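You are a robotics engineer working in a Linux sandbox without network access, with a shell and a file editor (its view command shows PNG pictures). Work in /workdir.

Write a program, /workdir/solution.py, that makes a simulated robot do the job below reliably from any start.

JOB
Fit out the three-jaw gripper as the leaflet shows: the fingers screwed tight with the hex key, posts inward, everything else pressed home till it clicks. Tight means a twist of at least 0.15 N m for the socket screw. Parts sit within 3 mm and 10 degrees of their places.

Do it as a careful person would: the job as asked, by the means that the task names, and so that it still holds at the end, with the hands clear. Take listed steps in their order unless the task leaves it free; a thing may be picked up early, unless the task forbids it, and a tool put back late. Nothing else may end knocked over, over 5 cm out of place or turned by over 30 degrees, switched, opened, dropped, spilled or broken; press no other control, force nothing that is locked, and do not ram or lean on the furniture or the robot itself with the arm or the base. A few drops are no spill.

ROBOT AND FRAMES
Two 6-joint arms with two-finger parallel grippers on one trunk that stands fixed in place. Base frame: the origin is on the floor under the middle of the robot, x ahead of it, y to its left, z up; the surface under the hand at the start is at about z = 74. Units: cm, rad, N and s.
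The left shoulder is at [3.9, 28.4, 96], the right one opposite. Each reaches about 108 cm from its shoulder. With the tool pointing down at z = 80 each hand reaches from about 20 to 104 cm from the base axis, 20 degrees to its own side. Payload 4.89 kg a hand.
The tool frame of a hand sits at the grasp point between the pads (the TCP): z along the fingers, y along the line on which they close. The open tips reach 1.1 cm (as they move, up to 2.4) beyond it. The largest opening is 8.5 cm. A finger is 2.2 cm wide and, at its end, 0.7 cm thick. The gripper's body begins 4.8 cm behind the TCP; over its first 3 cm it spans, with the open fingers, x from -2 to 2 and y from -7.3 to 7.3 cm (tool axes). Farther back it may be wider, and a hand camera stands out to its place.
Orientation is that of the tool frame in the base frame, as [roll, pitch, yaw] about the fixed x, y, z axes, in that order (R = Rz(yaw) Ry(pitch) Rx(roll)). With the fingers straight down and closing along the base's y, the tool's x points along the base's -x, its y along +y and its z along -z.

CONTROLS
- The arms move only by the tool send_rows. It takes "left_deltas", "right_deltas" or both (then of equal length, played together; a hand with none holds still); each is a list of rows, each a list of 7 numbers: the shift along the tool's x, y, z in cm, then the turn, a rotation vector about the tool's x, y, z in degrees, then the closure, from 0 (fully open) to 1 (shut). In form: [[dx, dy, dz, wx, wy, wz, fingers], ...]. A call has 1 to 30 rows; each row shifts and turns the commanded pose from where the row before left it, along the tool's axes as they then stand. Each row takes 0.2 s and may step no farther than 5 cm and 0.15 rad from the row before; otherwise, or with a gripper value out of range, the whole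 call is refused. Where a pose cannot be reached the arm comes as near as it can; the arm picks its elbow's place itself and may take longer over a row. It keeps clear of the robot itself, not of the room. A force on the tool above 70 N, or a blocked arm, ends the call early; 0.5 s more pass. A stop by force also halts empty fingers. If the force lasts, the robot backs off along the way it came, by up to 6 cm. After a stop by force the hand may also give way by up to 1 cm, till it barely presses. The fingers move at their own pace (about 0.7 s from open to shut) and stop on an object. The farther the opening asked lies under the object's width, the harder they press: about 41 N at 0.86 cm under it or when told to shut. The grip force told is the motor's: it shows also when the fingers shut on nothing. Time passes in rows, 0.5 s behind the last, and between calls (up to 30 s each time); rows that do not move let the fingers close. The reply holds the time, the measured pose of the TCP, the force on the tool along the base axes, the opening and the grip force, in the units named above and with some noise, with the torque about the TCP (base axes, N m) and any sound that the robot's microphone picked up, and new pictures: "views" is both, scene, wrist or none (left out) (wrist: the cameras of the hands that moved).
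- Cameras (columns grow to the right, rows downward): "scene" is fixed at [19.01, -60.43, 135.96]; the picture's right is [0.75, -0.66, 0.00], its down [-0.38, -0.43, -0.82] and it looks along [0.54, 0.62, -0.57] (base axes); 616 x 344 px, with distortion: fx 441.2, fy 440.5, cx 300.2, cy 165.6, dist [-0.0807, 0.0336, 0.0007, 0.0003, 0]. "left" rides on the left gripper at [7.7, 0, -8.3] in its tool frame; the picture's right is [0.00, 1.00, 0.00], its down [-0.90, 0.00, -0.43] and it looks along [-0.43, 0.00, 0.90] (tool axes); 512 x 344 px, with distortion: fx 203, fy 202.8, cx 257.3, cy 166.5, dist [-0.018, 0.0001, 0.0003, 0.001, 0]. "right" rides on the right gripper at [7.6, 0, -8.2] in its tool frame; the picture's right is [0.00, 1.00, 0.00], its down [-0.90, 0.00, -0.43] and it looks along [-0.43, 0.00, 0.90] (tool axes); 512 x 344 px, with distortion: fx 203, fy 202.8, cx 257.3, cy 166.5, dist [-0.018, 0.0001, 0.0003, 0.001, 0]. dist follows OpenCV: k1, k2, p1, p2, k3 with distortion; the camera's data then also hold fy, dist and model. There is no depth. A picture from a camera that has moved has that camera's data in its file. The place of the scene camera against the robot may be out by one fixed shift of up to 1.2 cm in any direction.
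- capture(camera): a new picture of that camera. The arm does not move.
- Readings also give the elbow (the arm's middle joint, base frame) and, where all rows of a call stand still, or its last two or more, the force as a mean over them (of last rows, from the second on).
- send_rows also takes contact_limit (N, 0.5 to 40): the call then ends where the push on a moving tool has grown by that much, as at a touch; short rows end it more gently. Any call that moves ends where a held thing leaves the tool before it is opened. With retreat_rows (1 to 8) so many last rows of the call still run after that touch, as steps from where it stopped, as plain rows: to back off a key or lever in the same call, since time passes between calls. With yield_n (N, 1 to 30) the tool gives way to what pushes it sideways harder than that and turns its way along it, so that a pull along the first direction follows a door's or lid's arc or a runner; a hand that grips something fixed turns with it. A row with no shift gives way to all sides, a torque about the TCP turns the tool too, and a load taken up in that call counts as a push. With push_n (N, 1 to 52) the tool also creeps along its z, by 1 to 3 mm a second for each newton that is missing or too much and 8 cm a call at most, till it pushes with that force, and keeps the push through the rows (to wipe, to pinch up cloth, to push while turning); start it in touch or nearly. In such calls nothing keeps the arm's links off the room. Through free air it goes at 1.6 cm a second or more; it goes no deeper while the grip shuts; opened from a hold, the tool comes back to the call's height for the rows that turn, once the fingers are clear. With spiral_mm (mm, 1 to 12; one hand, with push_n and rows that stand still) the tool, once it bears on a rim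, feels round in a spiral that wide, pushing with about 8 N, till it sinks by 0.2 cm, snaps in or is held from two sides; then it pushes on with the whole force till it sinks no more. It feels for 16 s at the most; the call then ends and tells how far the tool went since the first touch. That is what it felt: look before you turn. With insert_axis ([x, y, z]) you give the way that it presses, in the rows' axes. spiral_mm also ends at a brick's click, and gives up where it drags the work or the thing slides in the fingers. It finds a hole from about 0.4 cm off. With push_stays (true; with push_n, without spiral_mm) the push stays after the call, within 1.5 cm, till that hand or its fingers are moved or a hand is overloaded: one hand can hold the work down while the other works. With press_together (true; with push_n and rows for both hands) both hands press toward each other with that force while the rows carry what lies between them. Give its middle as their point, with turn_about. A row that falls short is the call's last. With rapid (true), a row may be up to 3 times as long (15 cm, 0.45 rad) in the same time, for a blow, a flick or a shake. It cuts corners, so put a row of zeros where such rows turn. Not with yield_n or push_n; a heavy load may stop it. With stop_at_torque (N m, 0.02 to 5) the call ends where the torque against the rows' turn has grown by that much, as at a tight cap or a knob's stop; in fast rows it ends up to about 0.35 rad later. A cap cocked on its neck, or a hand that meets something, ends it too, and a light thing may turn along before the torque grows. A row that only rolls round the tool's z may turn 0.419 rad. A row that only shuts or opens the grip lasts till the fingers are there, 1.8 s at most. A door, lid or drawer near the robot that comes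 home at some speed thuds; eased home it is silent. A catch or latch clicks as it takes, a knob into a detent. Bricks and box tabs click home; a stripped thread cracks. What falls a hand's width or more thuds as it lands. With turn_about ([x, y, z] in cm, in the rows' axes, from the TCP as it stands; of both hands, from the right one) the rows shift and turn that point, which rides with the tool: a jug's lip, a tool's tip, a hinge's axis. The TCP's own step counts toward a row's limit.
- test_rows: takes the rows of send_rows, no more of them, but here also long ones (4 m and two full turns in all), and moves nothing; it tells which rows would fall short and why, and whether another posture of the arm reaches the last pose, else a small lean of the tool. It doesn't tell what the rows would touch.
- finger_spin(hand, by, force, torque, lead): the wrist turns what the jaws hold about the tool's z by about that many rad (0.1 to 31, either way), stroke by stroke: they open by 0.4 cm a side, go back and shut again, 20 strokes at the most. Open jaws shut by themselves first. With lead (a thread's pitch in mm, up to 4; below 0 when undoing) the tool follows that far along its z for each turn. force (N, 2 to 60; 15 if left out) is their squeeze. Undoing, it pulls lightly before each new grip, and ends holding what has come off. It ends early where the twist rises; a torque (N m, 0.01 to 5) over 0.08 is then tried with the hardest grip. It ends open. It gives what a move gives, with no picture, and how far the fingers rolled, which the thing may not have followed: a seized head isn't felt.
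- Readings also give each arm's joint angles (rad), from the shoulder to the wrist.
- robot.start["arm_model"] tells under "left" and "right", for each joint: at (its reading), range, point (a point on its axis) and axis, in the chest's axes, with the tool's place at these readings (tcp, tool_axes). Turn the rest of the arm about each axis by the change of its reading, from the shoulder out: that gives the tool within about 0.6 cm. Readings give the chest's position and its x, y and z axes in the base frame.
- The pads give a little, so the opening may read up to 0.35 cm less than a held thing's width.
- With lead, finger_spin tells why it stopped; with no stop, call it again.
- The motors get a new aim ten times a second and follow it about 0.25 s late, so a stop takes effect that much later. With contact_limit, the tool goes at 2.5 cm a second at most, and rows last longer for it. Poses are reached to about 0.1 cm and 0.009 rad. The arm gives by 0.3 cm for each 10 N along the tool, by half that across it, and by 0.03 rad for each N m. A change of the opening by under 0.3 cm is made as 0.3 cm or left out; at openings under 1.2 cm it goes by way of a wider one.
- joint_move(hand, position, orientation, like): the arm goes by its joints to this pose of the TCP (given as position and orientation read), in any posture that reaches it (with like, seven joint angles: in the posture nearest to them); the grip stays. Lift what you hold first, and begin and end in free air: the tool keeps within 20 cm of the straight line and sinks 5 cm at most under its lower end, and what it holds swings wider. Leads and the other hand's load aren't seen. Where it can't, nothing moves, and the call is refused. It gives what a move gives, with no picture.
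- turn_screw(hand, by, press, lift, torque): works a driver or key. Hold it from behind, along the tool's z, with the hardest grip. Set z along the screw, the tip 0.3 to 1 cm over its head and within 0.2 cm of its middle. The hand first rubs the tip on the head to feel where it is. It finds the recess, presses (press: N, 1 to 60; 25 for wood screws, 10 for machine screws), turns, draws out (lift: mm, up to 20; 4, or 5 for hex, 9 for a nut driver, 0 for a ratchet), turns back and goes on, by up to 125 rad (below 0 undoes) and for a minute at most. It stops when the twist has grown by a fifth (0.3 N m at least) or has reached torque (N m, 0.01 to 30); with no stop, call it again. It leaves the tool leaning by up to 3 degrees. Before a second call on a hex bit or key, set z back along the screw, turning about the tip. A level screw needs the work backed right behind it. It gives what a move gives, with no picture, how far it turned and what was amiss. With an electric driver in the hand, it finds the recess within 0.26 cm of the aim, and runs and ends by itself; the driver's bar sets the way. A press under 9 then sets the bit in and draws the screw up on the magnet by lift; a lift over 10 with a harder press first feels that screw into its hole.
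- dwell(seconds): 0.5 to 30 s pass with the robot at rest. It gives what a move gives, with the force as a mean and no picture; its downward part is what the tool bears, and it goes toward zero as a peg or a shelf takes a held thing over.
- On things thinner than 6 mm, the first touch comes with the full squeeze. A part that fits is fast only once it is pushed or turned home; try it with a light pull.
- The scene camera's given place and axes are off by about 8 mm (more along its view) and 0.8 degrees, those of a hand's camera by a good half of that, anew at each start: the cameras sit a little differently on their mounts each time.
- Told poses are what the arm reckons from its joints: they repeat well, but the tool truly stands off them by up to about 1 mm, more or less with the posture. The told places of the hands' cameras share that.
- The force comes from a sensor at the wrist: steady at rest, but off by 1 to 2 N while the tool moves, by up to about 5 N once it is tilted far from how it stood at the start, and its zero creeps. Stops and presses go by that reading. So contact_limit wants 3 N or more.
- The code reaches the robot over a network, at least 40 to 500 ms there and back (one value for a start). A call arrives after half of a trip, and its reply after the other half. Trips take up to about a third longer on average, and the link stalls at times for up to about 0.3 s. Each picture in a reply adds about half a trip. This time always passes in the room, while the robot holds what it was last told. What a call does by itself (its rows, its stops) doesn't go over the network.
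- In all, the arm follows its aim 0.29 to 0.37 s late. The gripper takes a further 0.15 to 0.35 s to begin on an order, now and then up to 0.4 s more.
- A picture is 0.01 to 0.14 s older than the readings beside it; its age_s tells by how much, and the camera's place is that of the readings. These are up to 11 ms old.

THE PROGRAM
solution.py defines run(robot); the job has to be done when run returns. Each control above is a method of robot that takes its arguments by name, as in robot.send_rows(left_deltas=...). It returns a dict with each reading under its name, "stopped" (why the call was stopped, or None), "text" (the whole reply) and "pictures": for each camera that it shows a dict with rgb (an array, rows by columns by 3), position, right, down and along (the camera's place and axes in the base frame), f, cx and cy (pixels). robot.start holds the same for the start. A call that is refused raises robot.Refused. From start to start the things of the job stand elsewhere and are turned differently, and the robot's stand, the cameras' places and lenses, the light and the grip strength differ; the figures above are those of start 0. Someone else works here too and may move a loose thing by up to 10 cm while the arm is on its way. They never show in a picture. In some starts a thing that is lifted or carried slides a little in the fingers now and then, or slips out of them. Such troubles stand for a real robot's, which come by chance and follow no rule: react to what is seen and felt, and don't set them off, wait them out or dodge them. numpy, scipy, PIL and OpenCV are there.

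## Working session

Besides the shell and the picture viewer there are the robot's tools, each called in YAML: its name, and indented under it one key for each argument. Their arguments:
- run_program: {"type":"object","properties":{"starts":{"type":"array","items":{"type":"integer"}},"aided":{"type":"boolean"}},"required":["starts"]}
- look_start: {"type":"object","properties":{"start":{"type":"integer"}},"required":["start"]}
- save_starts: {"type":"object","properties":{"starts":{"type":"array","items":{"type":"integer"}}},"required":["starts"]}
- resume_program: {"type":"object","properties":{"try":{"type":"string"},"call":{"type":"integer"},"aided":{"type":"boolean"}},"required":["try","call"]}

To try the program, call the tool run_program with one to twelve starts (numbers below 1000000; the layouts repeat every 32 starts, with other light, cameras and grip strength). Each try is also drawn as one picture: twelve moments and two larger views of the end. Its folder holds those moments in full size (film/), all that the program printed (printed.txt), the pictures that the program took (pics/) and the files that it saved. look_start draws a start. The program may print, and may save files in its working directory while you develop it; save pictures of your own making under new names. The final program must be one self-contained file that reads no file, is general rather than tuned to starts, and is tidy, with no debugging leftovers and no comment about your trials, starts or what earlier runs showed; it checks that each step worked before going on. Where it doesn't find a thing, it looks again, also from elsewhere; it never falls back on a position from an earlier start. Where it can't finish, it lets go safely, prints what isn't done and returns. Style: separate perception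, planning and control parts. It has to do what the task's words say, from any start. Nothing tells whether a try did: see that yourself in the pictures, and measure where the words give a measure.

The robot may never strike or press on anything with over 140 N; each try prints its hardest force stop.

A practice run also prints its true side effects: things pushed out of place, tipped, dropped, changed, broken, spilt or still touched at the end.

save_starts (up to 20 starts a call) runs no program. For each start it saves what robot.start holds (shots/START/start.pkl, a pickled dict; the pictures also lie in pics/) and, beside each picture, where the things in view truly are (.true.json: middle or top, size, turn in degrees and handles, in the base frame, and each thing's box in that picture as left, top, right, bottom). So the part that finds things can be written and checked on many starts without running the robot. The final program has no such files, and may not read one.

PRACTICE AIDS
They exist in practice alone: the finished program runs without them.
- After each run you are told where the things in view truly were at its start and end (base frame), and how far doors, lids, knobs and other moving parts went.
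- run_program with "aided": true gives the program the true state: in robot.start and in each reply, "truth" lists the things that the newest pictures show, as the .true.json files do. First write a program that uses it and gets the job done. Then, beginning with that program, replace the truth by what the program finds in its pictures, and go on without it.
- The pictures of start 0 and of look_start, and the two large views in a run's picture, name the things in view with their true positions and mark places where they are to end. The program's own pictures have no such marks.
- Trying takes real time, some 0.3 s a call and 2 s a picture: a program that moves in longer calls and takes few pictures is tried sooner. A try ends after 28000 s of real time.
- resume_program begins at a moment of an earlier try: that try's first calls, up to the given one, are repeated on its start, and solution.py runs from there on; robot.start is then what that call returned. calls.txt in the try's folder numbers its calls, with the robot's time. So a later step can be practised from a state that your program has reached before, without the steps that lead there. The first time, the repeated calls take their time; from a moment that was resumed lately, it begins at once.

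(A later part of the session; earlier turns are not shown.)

run_program:
  starts: [290,321,324,326,327,329,331,332,334,336,338,341]

```text
start 290: the program ran to its end; ended at 1496 s after 574 calls; force stops 0; side effects: none; picture: runs/047_start290/film.png
truly, at the start (base frame, cm): gripper finger middle [54.8, -10.6, 76.3], turned 149.0 degrees; gripper finger middle [38.9, -12.5, 76.3], turned 111.0 degrees; gripper finger middle [57.7, -21.4, 76.3], turned 106.0 degrees; brass pusher middle [35.3, 7.7, 75.2], turned 40.0 degrees; blue air coupling middle [49.3, 34.5, 74.8], turned 79.0 degrees; red air coupling middle [25.9, 20.1, 74.8], turned 13.0 degrees; dowel pin middle [29.3, 11.1, 74.5], turned 2.0 degrees; dowel pin middle [57.1, 39.7, 74.5], turned 67.0 degrees; dowel pin middle [56.9, -2.3, 74.5], turned 24.0 degrees; socket screw middle [51.7, 11.0, 74.5], turned 91.0 degrees; socket screw middle [57.9, 21.0, 74.5], turned 37.0 degrees; socket screw middle [25.4, 4.1, 74.5], turned 156.0 degrees; orange finger pad middle [52.7, -24.4, 74.9], turned 167.0 degrees; orange finger pad middle [48.9, -23.7, 74.9], turned 5.0 degrees; orange finger pad middle [46.1, -17.1, 74.9], turned 174.0 degrees; stores carton middle [78.9, 32.8, 77.9], turned -87.0 degrees
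truly, at the end (base frame, cm): gripper finger middle [45.2, 5.9, 83.7], turned 120.0 degrees; gripper finger middle [45.3, -1.8, 83.7], turned -120.0 degrees; gripper finger middle [52.0, 2.0, 83.7], turned 0.0 degrees; brass pusher middle [47.5, 2.0, 81.9], turned -135.0 degrees; blue air coupling middle [39.6, 4.4, 78.6], turned 77.0 degrees; red air coupling middle [39.6, -0.4, 78.6], turned 130.0 degrees; dowel pin middle [45.3, -1.9, 81.3], turned 117.0 degrees; dowel pin middle [52.0, 2.0, 81.4], turned -147.0 degrees; socket screw middle [53.6, 2.0, 81.9], turned -130.0 degrees; socket screw middle [44.5, -3.3, 81.9], turned 105.0 degrees; orange finger pad middle [46.1, -0.5, 85.6], turned -170.0 degrees; orange finger pad middle [50.4, 2.0, 85.6], turned 33.0 degrees; orange finger pad middle [46.0, 4.6, 85.6], turned -162.0 degrees; stores carton middle [78.9, 32.8, 77.9], turned -87.0 degrees; tee-handle hex key middle [41.4, -35.3, 79.5], turned 3.0 degrees; stores carton middle [79.2, 49.0, 78.9], turned -88.0 degrees
The gripper is fitted out.

start 321: the program ran to its end; ended at 1585 s after 615 calls; force stops 1, the hardest at 70 N; side effects: none; picture: runs/047_start321/film.png
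truly, at the start (base frame, cm): gripper finger middle [63.8, -19.3, 76.3], turned -88.0 degrees; gripper finger middle [41.1, -13.4, 76.3], turned 75.0 degrees; gripper finger middle [49.4, -18.2, 76.3], turned -36.0 degrees; brass pusher middle [65.1, 35.0, 75.2], turned 171.0 degrees; blue air coupling middle [58.0, 7.9, 74.8], turned -128.0 degrees; red air coupling middle [45.7, 22.9, 74.8], turned -22.0 degrees; dowel pin middle [68.2, 9.3, 74.5], turned -159.0 degrees; dowel pin middle [72.3, -12.2, 74.5], turned 40.0 degrees; dowel pin middle [51.3, 8.8, 74.5], turned 153.0 degrees; socket screw middle [42.1, -4.7, 74.5], turned 126.0 degrees; socket screw middle [71.1, 22.2, 74.5], turned 141.0 degrees; socket screw middle [50.2, 30.6, 74.5], turned 110.0 degrees; orange finger pad middle [63.1, 8.9, 74.9], turned 130.0 degrees; orange finger pad middle [51.1, -27.3, 74.9], turned 112.0 degrees; orange finger pad middle [71.6, -28.8, 74.9], turned 113.0 degrees; tee-handle hex key middle [55.0, -37.5, 79.5], turned 35.0 degrees
truly, at the end (base frame, cm): gripper finger middle [67.0, -3.0, 83.7], turned 1.0 degrees; gripper finger middle [60.3, -6.9, 83.7], turned -120.0 degrees; gripper finger middle [60.3, 0.9, 83.7], turned 120.0 degrees; brass pusher middle [62.5, -3.0, 81.9], turned 119.0 degrees; blue air coupling middle [54.6, -0.6, 78.6], turned 73.0 degrees; red air coupling middle [54.6, -5.4, 78.6], turned 125.0 degrees; dowel pin middle [67.0, -3.0, 81.3], turned -107.0 degrees; dowel pin middle [60.3, 0.9, 81.3], turned -115.0 degrees; dowel pin middle [60.3, -6.9, 81.3], turned 106.0 degrees; socket screw middle [68.6, -3.0, 81.9], turned -108.0 degrees; socket screw middle [59.5, -8.3, 81.9], turned 134.0 degrees; socket screw middle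 [59.5, 2.3, 81.9], turned 47.0 degrees; orange finger pad middle [65.4, -3.0, 85.6], turned 177.0 degrees; orange finger pad middle [61.1, -5.5, 85.6], turned 93.0 degrees; orange finger pad middle [61.1, -0.5, 85.6], turned 152.0 degrees; tee-handle hex key middle [55.0, -37.4, 79.5], turned 35.0 degrees
Trouble: the fingers did not close on the pad
The gripper is fitted out.

start 324: the program ran to its end; ended at 1917 s after 755 calls; force stops 0; side effects: none; picture: runs/047_start324/film.png
truly, at the start (base frame, cm): gripper finger middle [57.8, -36.9, 76.3], turned -81.0 degrees; gripper finger middle [34.9, -18.4, 76.3], turned 176.0 degrees; gripper finger middle [34.7, -6.3, 76.3], turned -109.0 degrees; brass pusher middle [46.3, -15.3, 75.2], turned 106.0 degrees; blue air coupling middle [45.6, 34.2, 74.8], turned 76.0 degrees; red air coupling middle [38.1, 3.2, 74.8], turned -50.0 degrees; dowel pin middle [31.8, 29.3, 74.5], turned -73.0 degrees; dowel pin middle [46.5, 9.9, 74.5], turned 133.0 degrees; dowel pin middle [59.6, 3.4, 75.3], turned -90.0 degrees; socket screw middle [58.1, 33.1, 74.5], turned 89.0 degrees; socket screw middle [48.2, 28.6, 74.5], turned -9.0 degrees; socket screw middle [64.4, 24.1, 74.5], turned -107.0 degrees; orange finger pad middle [66.4, -31.1, 74.9], turned 175.0 degrees; orange finger pad middle [39.3, -4.0, 74.9], turned -123.0 degrees; orange finger pad middle [48.6, -32.4, 74.9], turned 152.0 degrees; tee-handle hex key middle [38.5, -28.8, 79.5], turned -28.0 degrees
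truly, at the end (base frame, cm): gripper finger middle [50.3, -6.9, 83.7], turned -120.0 degrees; gripper finger middle [50.2, 0.9, 83.7], turned 119.0 degrees; gripper finger middle [57.0, -3.0, 83.7], turned -1.0 degrees; brass pusher middle [52.5, -3.0, 81.9], turned -120.0 degrees; blue air coupling middle [44.6, -0.6, 78.6], turned 80.0 degrees; red air coupling middle [44.6, -5.4, 78.6], turned 127.0 degrees; dowel pin middle [50.3, -6.9, 81.3], turned -63.0 degrees; dowel pin middle [57.0, -3.0, 81.3], turned -17.0 degrees; socket screw middle [49.5, -8.3, 82.0], turned -144.0 degrees; socket screw middle [58.6, -3.0, 81.9], turned 91.0 degrees; socket screw middle [49.4, 2.3, 81.9], turned 170.0 degrees; orange finger pad middle [66.4, -31.1, 74.9], turned 175.0 degrees; orange finger pad middle [39.3, -4.0, 74.9], turned -123.0 degrees; orange finger pad middle [48.6, -32.4, 74.9], turned 152.0 degrees; coupling holder middle [43.0, 20.8, 74.6], turned -90.0 degrees; screw holder middle [54.0, 18.5, 74.8], turned -90.0 degrees
Trouble: a move was stopped (stopped in row 22 (right hand): the held thing left the tool; the commanded pose is now the measured one)
Trouble: a move was stopped (stopped in row 21 (right hand): the held thing left the tool; the commanded pose is now the measured one)
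Trouble: the key's holder is out of reach
Trouble: the key's holder is out of reach
Trouble: the key's holder is out of reach
Trouble: the key's holder is out of reach
Trouble: the key's holder is out of reach
Trouble: the key's holder is out of reach
Trouble: the key's holder is out of reach
Trouble: the key's holder is out of reach
Trouble: the key's holder is out of reach
Trouble: the key's holder is out of reach
Trouble: the key's holder is out of reach
Trouble: the key's holder is out of reach
Trouble: the key's holder is out of reach
Trouble: the key's holder is out of reach
Trouble: the key's holder is out of reach
Not done: tighten screw 3, put the key back, check screw 1, check screw 2, check screw 3, mount pad 1, mount pad 2, mount pad 3, draw the hands back

start 326: the program ran to its end; ended at 1639 s after 626 calls; force stops 0; side effects: none; picture: runs/047_start326/film.png
truly, at the start (base frame, cm): gripper finger middle [41.5, -11.4, 76.3], turned -158.0 degrees; gripper finger middle [34.5, -0.5, 76.3], turned 87.0 degrees; gripper finger middle [58.6, -25.0, 76.3], turned 103.0 degrees; brass pusher middle [67.8, 36.0, 75.2], turned 33.0 degrees; blue air coupling middle [48.8, -13.3, 74.8], turned 171.0 degrees; red air coupling middle [64.5, 6.3, 74.8], turned 109.0 degrees; dowel pin middle [49.3, 37.5, 74.5], turned 165.0 degrees; dowel pin middle [38.7, 10.0, 74.5], turned -134.0 degrees; dowel pin middle [56.4, -12.5, 74.5], turned 168.0 degrees; socket screw middle [34.6, 18.1, 74.5], turned -166.0 degrees; socket screw middle [52.4, 9.9, 75.3], turned 177.0 degrees; socket screw middle [44.1, -4.5, 75.3], turned 141.0 degrees; orange finger pad middle [43.0, -25.2, 74.9], turned 179.0 degrees; orange finger pad middle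 [47.1, -24.7, 74.9], turned 65.0 degrees; orange finger pad middle [62.5, -13.1, 74.9], turned -35.0 degrees; gripper leaflet middle [78.4, 3.0, 87.3], turned -90.0 degrees
truly, at the end (base frame, cm): gripper finger middle [50.3, -2.0, 83.7], turned -119.0 degrees; gripper finger middle [57.0, 2.0, 83.7], turned 0.0 degrees; gripper finger middle [50.3, 5.9, 83.7], turned 120.0 degrees; brass pusher middle [52.5, 2.0, 81.9], turned 120.0 degrees; blue air coupling middle [44.6, 4.4, 78.6], turned -121.0 degrees; red air coupling middle [44.6, -0.4, 78.6], turned 136.0 degrees; dowel pin middle [57.0, 2.0, 81.3], turned 129.0 degrees; dowel pin middle [50.2, -1.9, 81.4], turned -61.0 degrees; socket screw middle [49.5, -3.3, 81.9], turned 117.0 degrees; socket screw middle [49.5, 7.3, 81.9], turned 167.0 degrees; socket screw middle [58.6, 2.0, 81.9], turned -103.0 degrees; orange finger pad middle [51.0, -0.6, 85.6], turned -3.0 degrees; orange finger pad middle [51.1, 4.5, 85.6], turned 107.0 degrees; orange finger pad middle [55.4, 2.0, 85.6], turned -15.0 degrees; gripper leaflet middle [78.4, 3.0, 87.3], turned -90.0 degrees; coupling holder middle [43.0, 25.8, 74.6], turned -90.0 degrees
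The gripper is fitted out.

start 327: the program ran to its end; ended at 1421 s after 534 calls; force stops 0; side effects: none; picture: runs/047_start327/film.png
truly, at the start (base frame, cm): gripper finger middle [27.3, 1.3, 76.3], turned -83.0 degrees; gripper finger middle [45.3, -15.1, 76.3], turned -65.0 degrees; gripper finger middle [50.6, -23.1, 76.3], turned -170.0 degrees; brass pusher middle [28.6, 25.3, 75.2], turned -44.0 degrees; blue air coupling middle [55.5, 35.9, 74.8], turned 146.0 degrees; red air coupling middle [33.1, 32.3, 74.8], turned -66.0 degrees; dowel pin middle [45.2, 10.5, 75.1], turned 109.0 degrees; dowel pin middle [49.2, -10.1, 74.5], turned -7.0 degrees; dowel pin middle [48.3, 34.1, 74.5], turned 45.0 degrees; socket screw middle [30.8, -4.2, 74.5], turned -150.0 degrees; socket screw middle [62.0, 29.1, 74.5], turned -36.0 degrees; socket screw middle [59.7, -14.0, 74.5], turned -14.0 degrees; orange finger pad middle [41.6, -25.5, 74.9], turned -129.0 degrees; orange finger pad middle [33.2, -9.1, 74.9], turned 38.0 degrees; orange finger pad middle [28.3, -12.3, 74.9], turned -132.0 degrees; screw holder middle [49.0, 23.5, 74.8], turned -90.0 degrees
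truly, at the end (base frame, cm): gripper finger middle [52.0, 2.0, 83.7], turned 0.0 degrees; gripper finger middle [45.3, 5.9, 83.7], turned 119.0 degrees; gripper finger middle [45.3, -1.9, 83.7], turned -118.0 degrees; brass pusher middle [47.5, 2.0, 81.9], turned 107.0 degrees; blue air coupling middle [39.6, 4.4, 78.6], turned 88.0 degrees; red air coupling middle [39.6, -0.4, 78.6], turned 107.0 degrees; dowel pin middle [52.0, 2.0, 81.3], turned 154.0 degrees; dowel pin middle [45.3, -1.9, 81.3], turned -123.0 degrees; socket screw middle [53.6, 2.0, 81.9], turned -104.0 degrees; socket screw middle [44.5, -3.3, 81.9], turned 130.0 degrees; socket screw middle [44.5, 7.3, 81.9], turned -165.0 degrees; orange finger pad middle [46.0, -0.5, 85.6], turned -139.0 degrees; orange finger pad middle [50.4, 2.0, 85.6], turned 35.0 degrees; orange finger pad middle [46.1, 4.5, 85.6], turned -119.0 degrees; screw holder middle [49.0, 23.5, 74.8], turned -90.0 degrees; coupling holder middle [38.0, 25.8, 74.6], turned -90.0 degrees
The gripper is fitted out.

start 329: the program ran to its end; ended at 1439 s after 573 calls; force stops 0; side effects: none; picture: runs/047_start329/film.png
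truly, at the start (base frame, cm): gripper finger middle [46.8, -29.1, 76.3], turned -93.0 degrees; gripper finger middle [56.6, -38.2, 76.3], turned 24.0 degrees; gripper finger middle [43.7, -22.0, 76.3], turned 160.0 degrees; brass pusher middle [32.6, -13.8, 75.2], turned 133.0 degrees; blue air coupling middle [39.8, -15.0, 74.8], turned 33.0 degrees; red air coupling middle [56.0, 15.9, 74.8], turned -97.0 degrees; dowel pin middle [30.4, 10.8, 74.5], turned 92.0 degrees; dowel pin middle [57.5, 32.9, 74.5], turned -9.0 degrees; dowel pin middle [48.7, -14.1, 74.5], turned 94.0 degrees; socket screw middle [62.1, 27.1, 74.5], turned 123.0 degrees; socket screw middle [53.7, -16.5, 74.5], turned 110.0 degrees; socket screw middle [38.6, -9.8, 75.3], turned 59.0 degrees; orange finger pad middle [31.2, -19.0, 74.9], turned 162.0 degrees; orange finger pad middle [57.2, -10.6, 74.9], turned -104.0 degrees; orange finger pad middle [46.8, -15.8, 74.9], turned 13.0 degrees; gripper leaflet middle [73.4, -3.1, 87.3], turned -79.0 degrees
truly, at the end (base frame, cm): gripper finger middle [45.2, -6.9, 83.7], turned -119.0 degrees; gripper finger middle [52.0, -2.9, 83.7], turned 0.0 degrees; gripper finger middle [45.3, 0.9, 83.7], turned 120.0 degrees; brass pusher middle [47.5, -3.0, 81.9], turned -119.0 degrees; blue air coupling middle [39.6, -0.6, 78.6], turned -120.0 degrees; red air coupling middle [39.6, -5.4, 78.6], turned 118.0 degrees; dowel pin middle [52.0, -3.0, 81.3], turned -88.0 degrees; dowel pin middle [45.2, -6.9, 81.3], turned 85.0 degrees; socket screw middle [44.5, -8.3, 81.9], turned 108.0 degrees; socket screw middle [44.4, 2.3, 81.9], turned -132.0 degrees; socket screw middle [53.6, -3.0, 81.9], turned -159.0 degrees; orange finger pad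 middle [46.0, -5.5, 85.6], turned 175.0 degrees; orange finger pad middle [50.4, -3.0, 85.6], turned 147.0 degrees; orange finger pad middle [46.1, -0.5, 85.6], turned -11.0 degrees; gripper leaflet middle [73.4, -3.1, 87.3], turned -79.0 degrees; tee-handle hex key middle [38.6, -37.7, 79.5], turned -4.0 degrees
The gripper is fitted out.

start 331: the program ran to its end; ended at 1472 s after 573 calls; force stops 0; side effects: none; picture: runs/047_start331/film.png
truly, at the start (base frame, cm): gripper finger middle [49.3, -15.8, 76.3], turned -126.0 degrees; gripper finger middle [41.4, -26.2, 76.3], turned -121.0 degrees; gripper finger middle [34.0, -26.6, 76.3], turned -154.0 degrees; brass pusher middle [47.9, 33.8, 75.2], turned -79.0 degrees; blue air coupling middle [33.5, -6.1, 74.8], turned 21.0 degrees; red air coupling middle [29.0, 9.2, 74.8], turned -110.0 degrees; dowel pin middle [36.6, 35.5, 74.5], turned -42.0 degrees; dowel pin middle [56.1, 13.6, 74.5], turned -23.0 degrees; dowel pin middle [37.3, -18.6, 74.5], turned 130.0 degrees; socket screw middle [60.8, -4.9, 74.5], turned 32.0 degrees; socket screw middle [38.3, 29.6, 74.5], turned 56.0 degrees; socket screw middle [25.7, -2.1, 74.5], turned -156.0 degrees; orange finger pad middle [55.5, -21.4, 74.9], turned 26.0 degrees; orange finger pad middle [59.9, 5.3, 74.9], turned 24.0 degrees; orange finger pad middle [26.4, -11.7, 74.9], turned -95.0 degrees; stores carton middle [79.9, -34.8, 78.4], turned -95.0 degrees
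truly, at the end (base frame, cm): gripper finger middle [52.0, -3.0, 83.7], turned 0.0 degrees; gripper finger middle [45.3, 0.9, 83.7], turned 120.0 degrees; gripper finger middle [45.3, -6.9, 83.7], turned -120.0 degrees; brass pusher middle [47.5, -3.0, 81.9], turned 118.0 degrees; blue air coupling middle [39.6, -0.6, 78.6], turned -135.0 degrees; red air coupling middle [39.6, -5.4, 78.6], turned 120.0 degrees; dowel pin middle [52.0, -3.0, 81.3], turned 31.0 degrees; dowel pin middle [45.3, 0.9, 81.3], turned -123.0 degrees; socket screw middle [44.5, -8.3, 81.9], turned 132.0 degrees; socket screw middle [44.5, 2.3, 81.9], turned -164.0 degrees; socket screw middle [53.6, -3.0, 81.9], turned -102.0 degrees; orange finger pad middle [46.1, -5.5, 85.6], turned 37.0 degrees; orange finger pad middle [46.1, -0.5, 85.6], turned 17.0 degrees; orange finger pad middle [50.4, -3.0, 85.6], turned -100.0 degrees; stores carton middle [79.9, -34.8, 78.4], turned -95.0 degrees; stores carton middle [79.2, 44.0, 78.9], turned -88.0 degrees
The gripper is fitted out.

start 332: the program ran to its end; ended at 1756 s after 677 calls; force stops 0; side effects: none; picture: runs/047_start332/film.png
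truly, at the start (base frame, cm): gripper finger middle [49.7, -18.4, 76.3], turned 162.0 degrees; gripper finger middle [43.4, -1.5, 76.3], turned -55.0 degrees; gripper finger middle [45.8, -26.3, 76.3], turned 133.0 degrees; brass pusher middle [47.6, -7.5, 75.2], turned 165.0 degrees; blue air coupling middle [52.0, 9.3, 74.8], turned -14.0 degrees; red air coupling middle [61.0, 7.2, 74.8], turned -157.0 degrees; dowel pin middle [71.6, 20.2, 74.5], turned -177.0 degrees; dowel pin middle [67.4, -16.7, 74.5], turned -170.0 degrees; dowel pin middle [73.0, 2.9, 74.5], turned 80.0 degrees; socket screw middle [60.7, 35.8, 74.5], turned 108.0 degrees; socket screw middle [72.8, -8.2, 74.5], turned 124.0 degrees; socket screw middle [69.2, -6.1, 75.3], turned 100.0 degrees; orange finger pad middle [52.9, -30.0, 74.9], turned 80.0 degrees; orange finger pad middle [67.6, 8.6, 74.9], turned 3.0 degrees; orange finger pad middle [52.7, -36.2, 74.9], turned 0.0 degrees; tee-handle hex key middle [65.2, -38.9, 79.5], turned -32.0 degrees
truly, at the end (base frame, cm): gripper finger middle [60.3, 0.9, 83.7], turned 120.0 degrees; gripper finger middle [67.0, -3.0, 83.7], turned -1.0 degrees; gripper finger middle [60.3, -6.9, 83.7], turned -122.0 degrees; brass pusher middle [62.5, -3.0, 81.9], turned 89.0 degrees; blue air coupling middle [54.6, -0.6, 78.6], turned 92.0 degrees; red air coupling middle [54.6, -5.4, 78.6], turned 119.0 degrees; dowel pin middle [60.3, 0.9, 81.3], turned -85.0 degrees; dowel pin middle [60.3, -6.9, 81.3], turned 76.0 degrees; dowel pin middle [67.0, -3.0, 81.3], turned 113.0 degrees; socket screw middle [59.5, 2.3, 81.9], turned 44.0 degrees; socket screw middle [59.5, -8.3, 81.9], turned 76.0 degrees; socket screw middle [68.6, -3.0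, 81.9], turned -70.0 degrees; orange finger pad middle [61.1, -0.5, 85.6], turned 111.0 degrees; orange finger pad middle [65.4, -3.0, 85.6], turned 0.0 degrees; orange finger pad middle [61.1, -5.5, 85.6], turned 33.0 degrees; tee-handle hex key middle [65.1, -38.9, 79.5], turned -33.0 degrees
Trouble: a move was stopped (stopped in row 20 (right hand): the held thing left the tool; the commanded pose is now the measured one)
The gripper is fitted out.

start 334: the program ran to its end; ended at 1672 s after 652 calls; force stops 0; side effects: none; picture: runs/047_start334/film.png
truly, at the start (base frame, cm): gripper finger middle [54.2, -30.5, 76.3], turned 79.0 degrees; gripper finger middle [48.2, -28.1, 76.3], turned -101.0 degrees; gripper finger middle [52.2, -17.9, 76.3], turned -162.0 degrees; brass pusher middle [59.9, -16.6, 75.2], turned 35.0 degrees; blue air coupling middle [66.5, 3.3, 74.8], turned 54.0 degrees; red air coupling middle [48.4, 9.3, 74.8], turned -34.0 degrees; dowel pin middle [67.2, 14.7, 74.5], turned -104.0 degrees; dowel pin middle [41.2, 3.8, 74.5], turned -21.0 degrees; dowel pin middle [64.4, 8.2, 74.5], turned -152.0 degrees; socket screw middle [46.6, 28.6, 74.5], turned -179.0 degrees; socket screw middle [68.9, -1.3, 74.5], turned 109.0 degrees; socket screw middle [40.1, -20.0, 74.5], turned -140.0 degrees; orange finger pad middle [68.3, -13.9, 74.9], turned 95.0 degrees; orange finger pad middle [52.7, -22.8, 74.9], turned 63.0 degrees; orange finger pad middle [76.4, -28.0, 74.9], turned -153.0 degrees; tee-handle hex key middle [52.1, -42.8, 79.5], turned 17.0 degrees
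truly, at the end (base frame, cm): gripper finger middle [55.2, -6.9, 83.7], turned -119.0 degrees; gripper finger middle [62.0, -3.0, 83.7], turned 0.0 degrees; gripper finger middle [55.3, 0.9, 83.7], turned 120.0 degrees; brass pusher middle [57.5, -3.0, 81.9], turned -123.0 degrees; blue air coupling middle [49.6, -0.6, 78.6], turned 76.0 degrees; red air coupling middle [49.6, -5.4, 78.6], turned 121.0 degrees; dowel pin middle [55.3, 0.9, 81.4], turned -14.0 degrees; dowel pin middle [55.3, -6.9, 81.3], turned -37.0 degrees; socket screw middle [54.5, 2.3, 81.9], turned 157.0 degrees; socket screw middle [54.5, -8.3, 81.9], turned 137.0 degrees; socket screw middle [63.6, -3.0, 81.9], turned -103.0 degrees; orange finger pad middle [60.4, -3.0, 85.6], turned 105.0 degrees; orange finger pad middle [56.1, -0.5, 85.6], turned 73.0 degrees; orange finger pad middle [56.0, -5.5, 85.6], turned 179.0 degrees; tee-handle hex key middle [52.2, -42.7, 79.5], turned 17.0 degrees; key holder middle [52.1, -42.9, 76.2], turned -73.0 degrees
The gripper is fitted out.

start 336: the program ran to its end; ended at 1621 s after 603 calls; force stops 1, the hardest at 70 N; side effects: none; picture: runs/047_start336/film.png
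truly, at the start (base frame, cm): gripper finger middle [32.1, -27.0, 76.3], turned 100.0 degrees; gripper finger middle [47.4, -14.7, 76.3], turned -87.0 degrees; gripper finger middle [54.2, -17.2, 76.3], turned -39.0 degrees; brass pusher middle [44.1, 17.9, 75.2], turned 142.0 degrees; blue air coupling middle [30.2, 2.3, 74.8], turned -85.0 degrees; red air coupling middle [46.6, 27.8, 74.8], turned 61.0 degrees; dowel pin middle [36.6, 27.9, 74.5], turned 51.0 degrees; dowel pin middle [37.0, 20.8, 74.5], turned 138.0 degrees; dowel pin middle [34.1, 15.0, 74.5], turned -13.0 degrees; socket screw middle [59.8, 37.1, 74.5], turned 142.0 degrees; socket screw middle [53.8, -11.3, 74.5], turned 6.0 degrees; socket screw middle [60.2, -0.5, 75.0], turned -37.0 degrees; orange finger pad middle [36.7, -5.3, 74.9], turned -61.0 degrees; orange finger pad middle [41.4, -12.6, 74.9], turned 137.0 degrees; orange finger pad middle [38.1, -26.1, 74.9], turned -120.0 degrees; tee-handle hex key middle [51.0, -30.9, 79.5], turned 26.0 degrees
truly, at the end (base frame, cm): gripper finger middle [50.3, -1.9, 83.7], turned -119.0 degrees; gripper finger middle [50.3, 5.9, 83.7], turned 117.0 degrees; gripper finger middle [57.0, 2.0, 83.7], turned 1.0 degrees; brass pusher middle [52.5, 2.0, 81.9], turned 108.0 degrees; blue air coupling middle [44.6, 4.4, 78.6], turned 80.0 degrees; red air coupling middle [44.6, -0.4, 78.6], turned 131.0 degrees; dowel pin middle [50.3, -1.9, 81.3], turned 123.0 degrees; socket screw middle [49.5, -3.3, 81.9], turned 136.0 degrees; socket screw middle [49.5, 7.3, 81.9], turned -142.0 degrees; socket screw middle [58.6, 2.0, 81.9], turned -45.0 degrees; orange finger pad middle [51.0, 4.5, 85.6], turned -55.0 degrees; orange finger pad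 middle [55.4, 2.0, 85.6], turned 133.0 degrees; orange finger pad middle [51.0, -0.5, 85.6], turned -97.0 degrees; tee-handle hex key middle [51.0, -30.9, 79.5], turned 27.0 degrees; screw holder middle [54.0, 23.5, 74.8], turned -90.0 degrees; gripper leaflet middle [77.5, 2.2, 87.3], turned -85.0 degrees
The gripper is fitted out.

start 338: the program ran to its end; ended at 1615 s after 606 calls; force stops 0; side effects: none; picture: runs/047_start338/film.png
truly, at the start (base frame, cm): gripper finger middle [79.9, -0.9, 76.3], turned 24.0 degrees; gripper finger middle [84.8, -18.2, 76.3], turned -47.0 degrees; gripper finger middle [72.2, -2.1, 76.3], turned 161.0 degrees; brass pusher middle [86.9, 11.2, 75.2], turned -32.0 degrees; blue air coupling middle [90.6, 38.9, 74.8], turned -152.0 degrees; red air coupling middle [68.4, 50.2, 74.8], turned 49.0 degrees; dowel pin middle [61.5, 3.0, 74.5], turned 68.0 degrees; dowel pin middle [86.0, 24.2, 74.5], turned 98.0 degrees; dowel pin middle [70.8, 23.0, 74.5], turned -54.0 degrees; socket screw middle [84.7, 18.0, 75.1], turned 77.0 degrees; socket screw middle [88.7, 17.4, 74.5], turned 158.0 degrees; socket screw middle [57.5, 28.4, 74.5], turned -154.0 degrees; orange finger pad middle [57.7, -15.2, 74.9], turned 108.0 degrees; orange finger pad middle [63.6, 9.1, 74.9], turned -180.0 degrees; orange finger pad middle [71.9, -9.8, 74.9], turned -28.0 degrees; tee-handle hex key middle [62.6, -22.2, 79.5], turned -4.0 degrees
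truly, at the end (base frame, cm): gripper finger middle [82.0, 12.0, 83.7], turned 0.0 degrees; gripper finger middle [75.2, 8.1, 83.7], turned -120.0 degrees; gripper finger middle [75.3, 15.8, 83.7], turned 120.0 degrees; brass pusher middle [77.5, 12.0, 81.9], turned -71.0 degrees; blue air coupling middle [69.6, 14.4, 78.6], turned 78.0 degrees; red air coupling middle [69.6, 9.6, 78.6], turned 128.0 degrees; dowel pin middle [75.2, 8.1, 81.4], turned 27.0 degrees; socket screw middle [83.6, 12.0, 81.9], turned -157.0 degrees; socket screw middle [74.5, 17.3, 81.9], turned -133.0 degrees; socket screw middle [74.5, 6.7, 81.9], turned 118.0 degrees; orange finger pad middle [76.0, 9.4, 85.6], turned 161.0 degrees; orange finger pad middle [76.1, 14.5, 85.6], turned -177.0 degrees; orange finger pad middle [80.4, 12.0, 85.6], turned -6.0 degrees; tee-handle hex key middle [62.5, -22.2, 79.5], turned -3.0 degrees; coupling holder middle [68.0, 35.8, 74.6], turned -90.0 degrees; key holder middle [62.6, -22.2, 76.2], turned -94.0 degrees
The gripper is fitted out.

start 341: the program ran to its end; ended at 2281 s after 798 calls; force stops 0; side effects: none; picture: runs/047_start341/film.png
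truly, at the start (base frame, cm): gripper finger middle [32.1, -18.0, 76.3], turned -75.0 degrees; gripper finger middle [51.9, -13.8, 76.3], turned 85.0 degrees; gripper finger middle [35.9, -3.9, 76.3], turned -82.0 degrees; brass pusher middle [41.8, -12.7, 75.2], turned -16.0 degrees; blue air coupling middle [31.1, -1.2, 74.8], turned 48.0 degrees; red air coupling middle [55.2, 36.1, 74.8], turned -86.0 degrees; dowel pin middle [48.0, 11.7, 74.5], turned 89.0 degrees; dowel pin middle [47.9, -8.6, 74.5], turned -113.0 degrees; dowel pin middle [59.7, 13.8, 74.5], turned -55.0 degrees; socket screw middle [36.2, 11.6, 74.5], turned -158.0 degrees; socket screw middle [50.7, 40.7, 74.5], turned -40.0 degrees; socket screw middle [53.8, -6.3, 75.0], turned -126.0 degrees; orange finger pad middle [60.9, -22.1, 74.9], turned 10.0 degrees; orange finger pad middle [59.7, -10.9, 74.9], turned 127.0 degrees; orange finger pad middle [35.7, -12.5, 74.9], turned 109.0 degrees; tee-handle hex key middle [50.4, -34.9, 79.5], turned 18.0 degrees
truly, at the end (base frame, cm): gripper finger middle [50.2, -1.9, 83.7], turned -119.0 degrees; gripper finger middle [57.0, 2.0, 83.7], turned 1.0 degrees; gripper finger middle [50.2, 5.8, 83.7], turned 120.0 degrees; brass pusher middle [52.5, 2.0, 81.9], turned -121.0 degrees; blue air coupling middle [44.6, 4.4, 78.6], turned -107.0 degrees; red air coupling middle [44.6, -0.4, 78.6], turned 102.0 degrees; dowel pin middle [50.2, 5.9, 81.3], turned -116.0 degrees; dowel pin middle [57.0, 2.0, 81.3], turned 19.0 degrees; dowel pin middle [50.3, -1.9, 81.3], turned -154.0 degrees; socket screw middle [49.5, 7.3, 81.9], turned 167.0 degrees; socket screw middle [58.6, 2.0, 81.9], turned 106.0 degrees; socket screw middle [49.5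, -3.3, 81.9], turned 165.0 degrees; orange finger pad middle [51.0, -0.5, 85.6], turned 33.0 degrees; orange finger pad middle [55.4, 2.0, 85.6], turned 151.0 degrees; orange finger pad middle [51.0, 4.5, 85.6], turned 109.0 degrees; tee-handle hex key middle [50.5, -34.8, 79.5], turned -162.0 degrees
Trouble: a move was stopped (stopped in row 3 (right hand): the held thing left the tool; the commanded pose is now the measured one)
Trouble: a move was stopped (stopped in row 21 (left hand): the held thing left the tool; the commanded pose is now the measured one)
Trouble: the finger slid down in the fingers
Trouble: a move was stopped (stopped in row 2 (left hand): the held thing left the tool; the commanded pose is now the measured one)
Trouble: a move was stopped (stopped in row 11 (right hand): the held thing left the tool; the commanded pose is now the measured one)
The gripper is fitted out.
```

```bash
cd /workdir; cmp solution.py /tmp/solution_v11.py && echo same; ls runs/047_start324; cat runs/047_start324/printed.txt | cut -c1-220 | tail -60
```

```text
same
calls.txt
film
film.png
pics
printed.txt
solution.py
Trouble: a move was stopped (stopped in row 22 (right hand): the held thing left the tool; the commanded pose is now the measured one)
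Trouble: a move was stopped (stopped in row 21 (right hand): the held thing left the tool; the commanded pose is now the measured one)
Trouble: the key's holder is out of reach
Trouble: the key's holder is out of reach
Trouble: the key's holder is out of reach
Trouble: the key's holder is out of reach
Trouble: the key's holder is out of reach
Trouble: the key's holder is out of reach
Trouble: the key's holder is out of reach
Trouble: the key's holder is out of reach
Trouble: the key's holder is out of reach
Trouble: the key's holder is out of reach
Trouble: the key's holder is out of reach
Trouble: the key's holder is out of reach
Trouble: the key's holder is out of reach
Trouble: the key's holder is out of reach
Trouble: the key's holder is out of reach
Not done: tighten screw 3, put the key back, check screw 1, check screw 2, check screw 3, mount pad 1, mount pad 2, mount pad 3, draw the hands back
```

```bash
cd /workdir; grep -n "def stand_key" -A60 src/e_job.py | head -150; grep -n "def holder_pose" -A30 src/*.py
```

```text
567:    def stand_key(self, hand):
568-        """Stands the held key in its holder, which is looked for first."""
569-        hands, bench, held = self.hands, self.bench, self.held[hand][1]
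570-        home = self.planner.holder_pose(hand, held)
571-        if home is None:
572-            raise Failed("the key's holder is out of reach")
573-        before = bench.key.pose.p.copy()
574-        self.find_holder([Look(self.look_from(hand, home @ Pose([-7, 0, -6.5])), bench)])
575-        home = home.shifted(bench.key.pose.p - before)
576-
577-        def is_in():
578-            return hands.pose(hand).p[2] - home.p[2] < 2.2
579-
580-        self.carry(hand, home.shifted(5.5 * UP))
581-        hands.touch(hand, home.shifted(-0.2 * UP), 7, 0.25)
582-        if not is_in():
583-            hands.push(hand, 8, spiral_mm=6)
584-        self.check_hold(hand)
585-        if not is_in():
586-            raise Failed("the key did not go into its holder")
587-        hands.set_gap(hand, 3.5)
588-        del self.held[hand]
589-        bench.parts.append(bench.key)
590-        hands.back_off(hand, 8)
591-        self.sight(bench.key, hand, hands.aim[hand])
592-
593-    def put_key_back(self):
594-        if hand := self.key_hand():
595-            self.stand_key(hand)
596-        if not self.bench.loose(KEY):
597-            raise Failed("the key is not to be seen")
598-
599-    # ---- The whole
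600-
601-    def clear_round_fixture(self):
602-        """Moves the parts away that would be out of reach once the earlier ones are mounted."""
603-        bench = self.bench
604-        for _ in range(10):
605-            near = [part for part in bench.parts if clearance(TOWER, bench.frame.local(part.pose.p)) < 5]
606-            part = first(part for part in near
607-                         if part.kind in PLACES and (part.aloft or not self.planner.stays_in_reach(part)))
608-            if part is None:
609-                return
610-            self.relocate(part)
611-
612-    def park(self):
613-        for hand in SIDE:
614-            self.make_way(hand)
615-
616-    def withdraw(self):
617-        """Takes the hands back to where they began."""
618-        self.park()
619-        self.hands.go({hand: self.hands.way_to(hand, pose) for hand, pose in self.first_poses.items()})
620-
621-    def recover(self):
622-        """Draws the hands back and puts down what they hold."""
623-        for hand in SIDE:
624-            if not self.is_parked(hand):
625-                self.hands.back_off(hand, 3)
626-        for hand in list(self.held):
627-            with suppress(Failed):
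src/c_plan.py:365:    def holder_pose(self, hand, held):
src/c_plan.py-366-        """The tool pose that stands the held key in its holder, turned as it was if the arm can."""
src/c_plan.py-367-        poses = [self.bench.key.pose @ Pose(R=turn(UP, yaw)) @ held.inverse() for yaw in (0, 180)]
src/c_plan.py-368-        return first(pose for pose in poses if self.reaches(hand, pose, pose.at_height(TRAVEL)))
src/c_plan.py-369-
src/c_plan.py-370-    def ready_grip(self, hand, part, place):
src/c_plan.py-371-        """A grip from which the part can go on to its place: in the same hand, or a lying part in the other."""
src/c_plan.py-372-        kind = part.kind
src/c_plan.py-373-        if not kind.lies:
src/c_plan.py-374-            return self.find_grip(hand, part, True,
src/c_plan.py-375-                                  lambda g: self.mount_pose(hand, kind, g.held, place, g.width + 1) is not None)
src/c_plan.py-376-        taker, held = OTHER[hand], held_by_head(kind)
src/c_plan.py-377-        goal = self.holder_pose(taker, held) if kind is LOOSE_KEY else self.mount_pose(taker, kind, held, place, 3)
src/c_plan.py-378-        return goal and self.find_grip(hand, part, True)
src/c_plan.py-379-
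src/c_plan.py-380-    def any_grip(self, part):
src/c_plan.py-381-        return first(self.find_grip(hand, part, False) for hand in self.hands_for(part))
src/c_plan.py-382-
src/c_plan.py-383-    @staticmethod
src/c_plan.py-384-    def hands_for(part):
src/c_plan.py-385-        return sorted(SIDE, key=lambda hand: -SIDE[hand] * part.pose.p[1])
src/c_plan.py-386-
src/c_plan.py-387-    def open_spots(self, hand, radius):
src/c_plan.py-388-        """Places on bare table where both hands can get at a thing; first those with room, far from the edge."""
src/c_plan.py-389-        bench = self.bench
src/c_plan.py-390-        spots = bench.frame @ grid(np.arange(bench.front + 7, 8, 1.5), np.arange(-30, 30.1, 1.5))
src/c_plan.py-391-        spots = spots[spots[:, 0] > 32]
src/c_plan.py-392-        unlucky = [Solid(pose.at_height(TABLE), [0.1] * 3) for pose in self.failed]
src/c_plan.py-393-        room = np.minimum(clearance(bench.obstacles()[1:] + unlucky, spots + UP), radius)
src/c_plan.py-394-        off_middle = np.abs(bench.inside(spots) - 20)
src/c_plan.py-395-        return spots[np.argsort(0.08 * np.abs(spots[:, 1] - 6 * SIDE[hand]) - room + off_middle / radius)[:40]]
```

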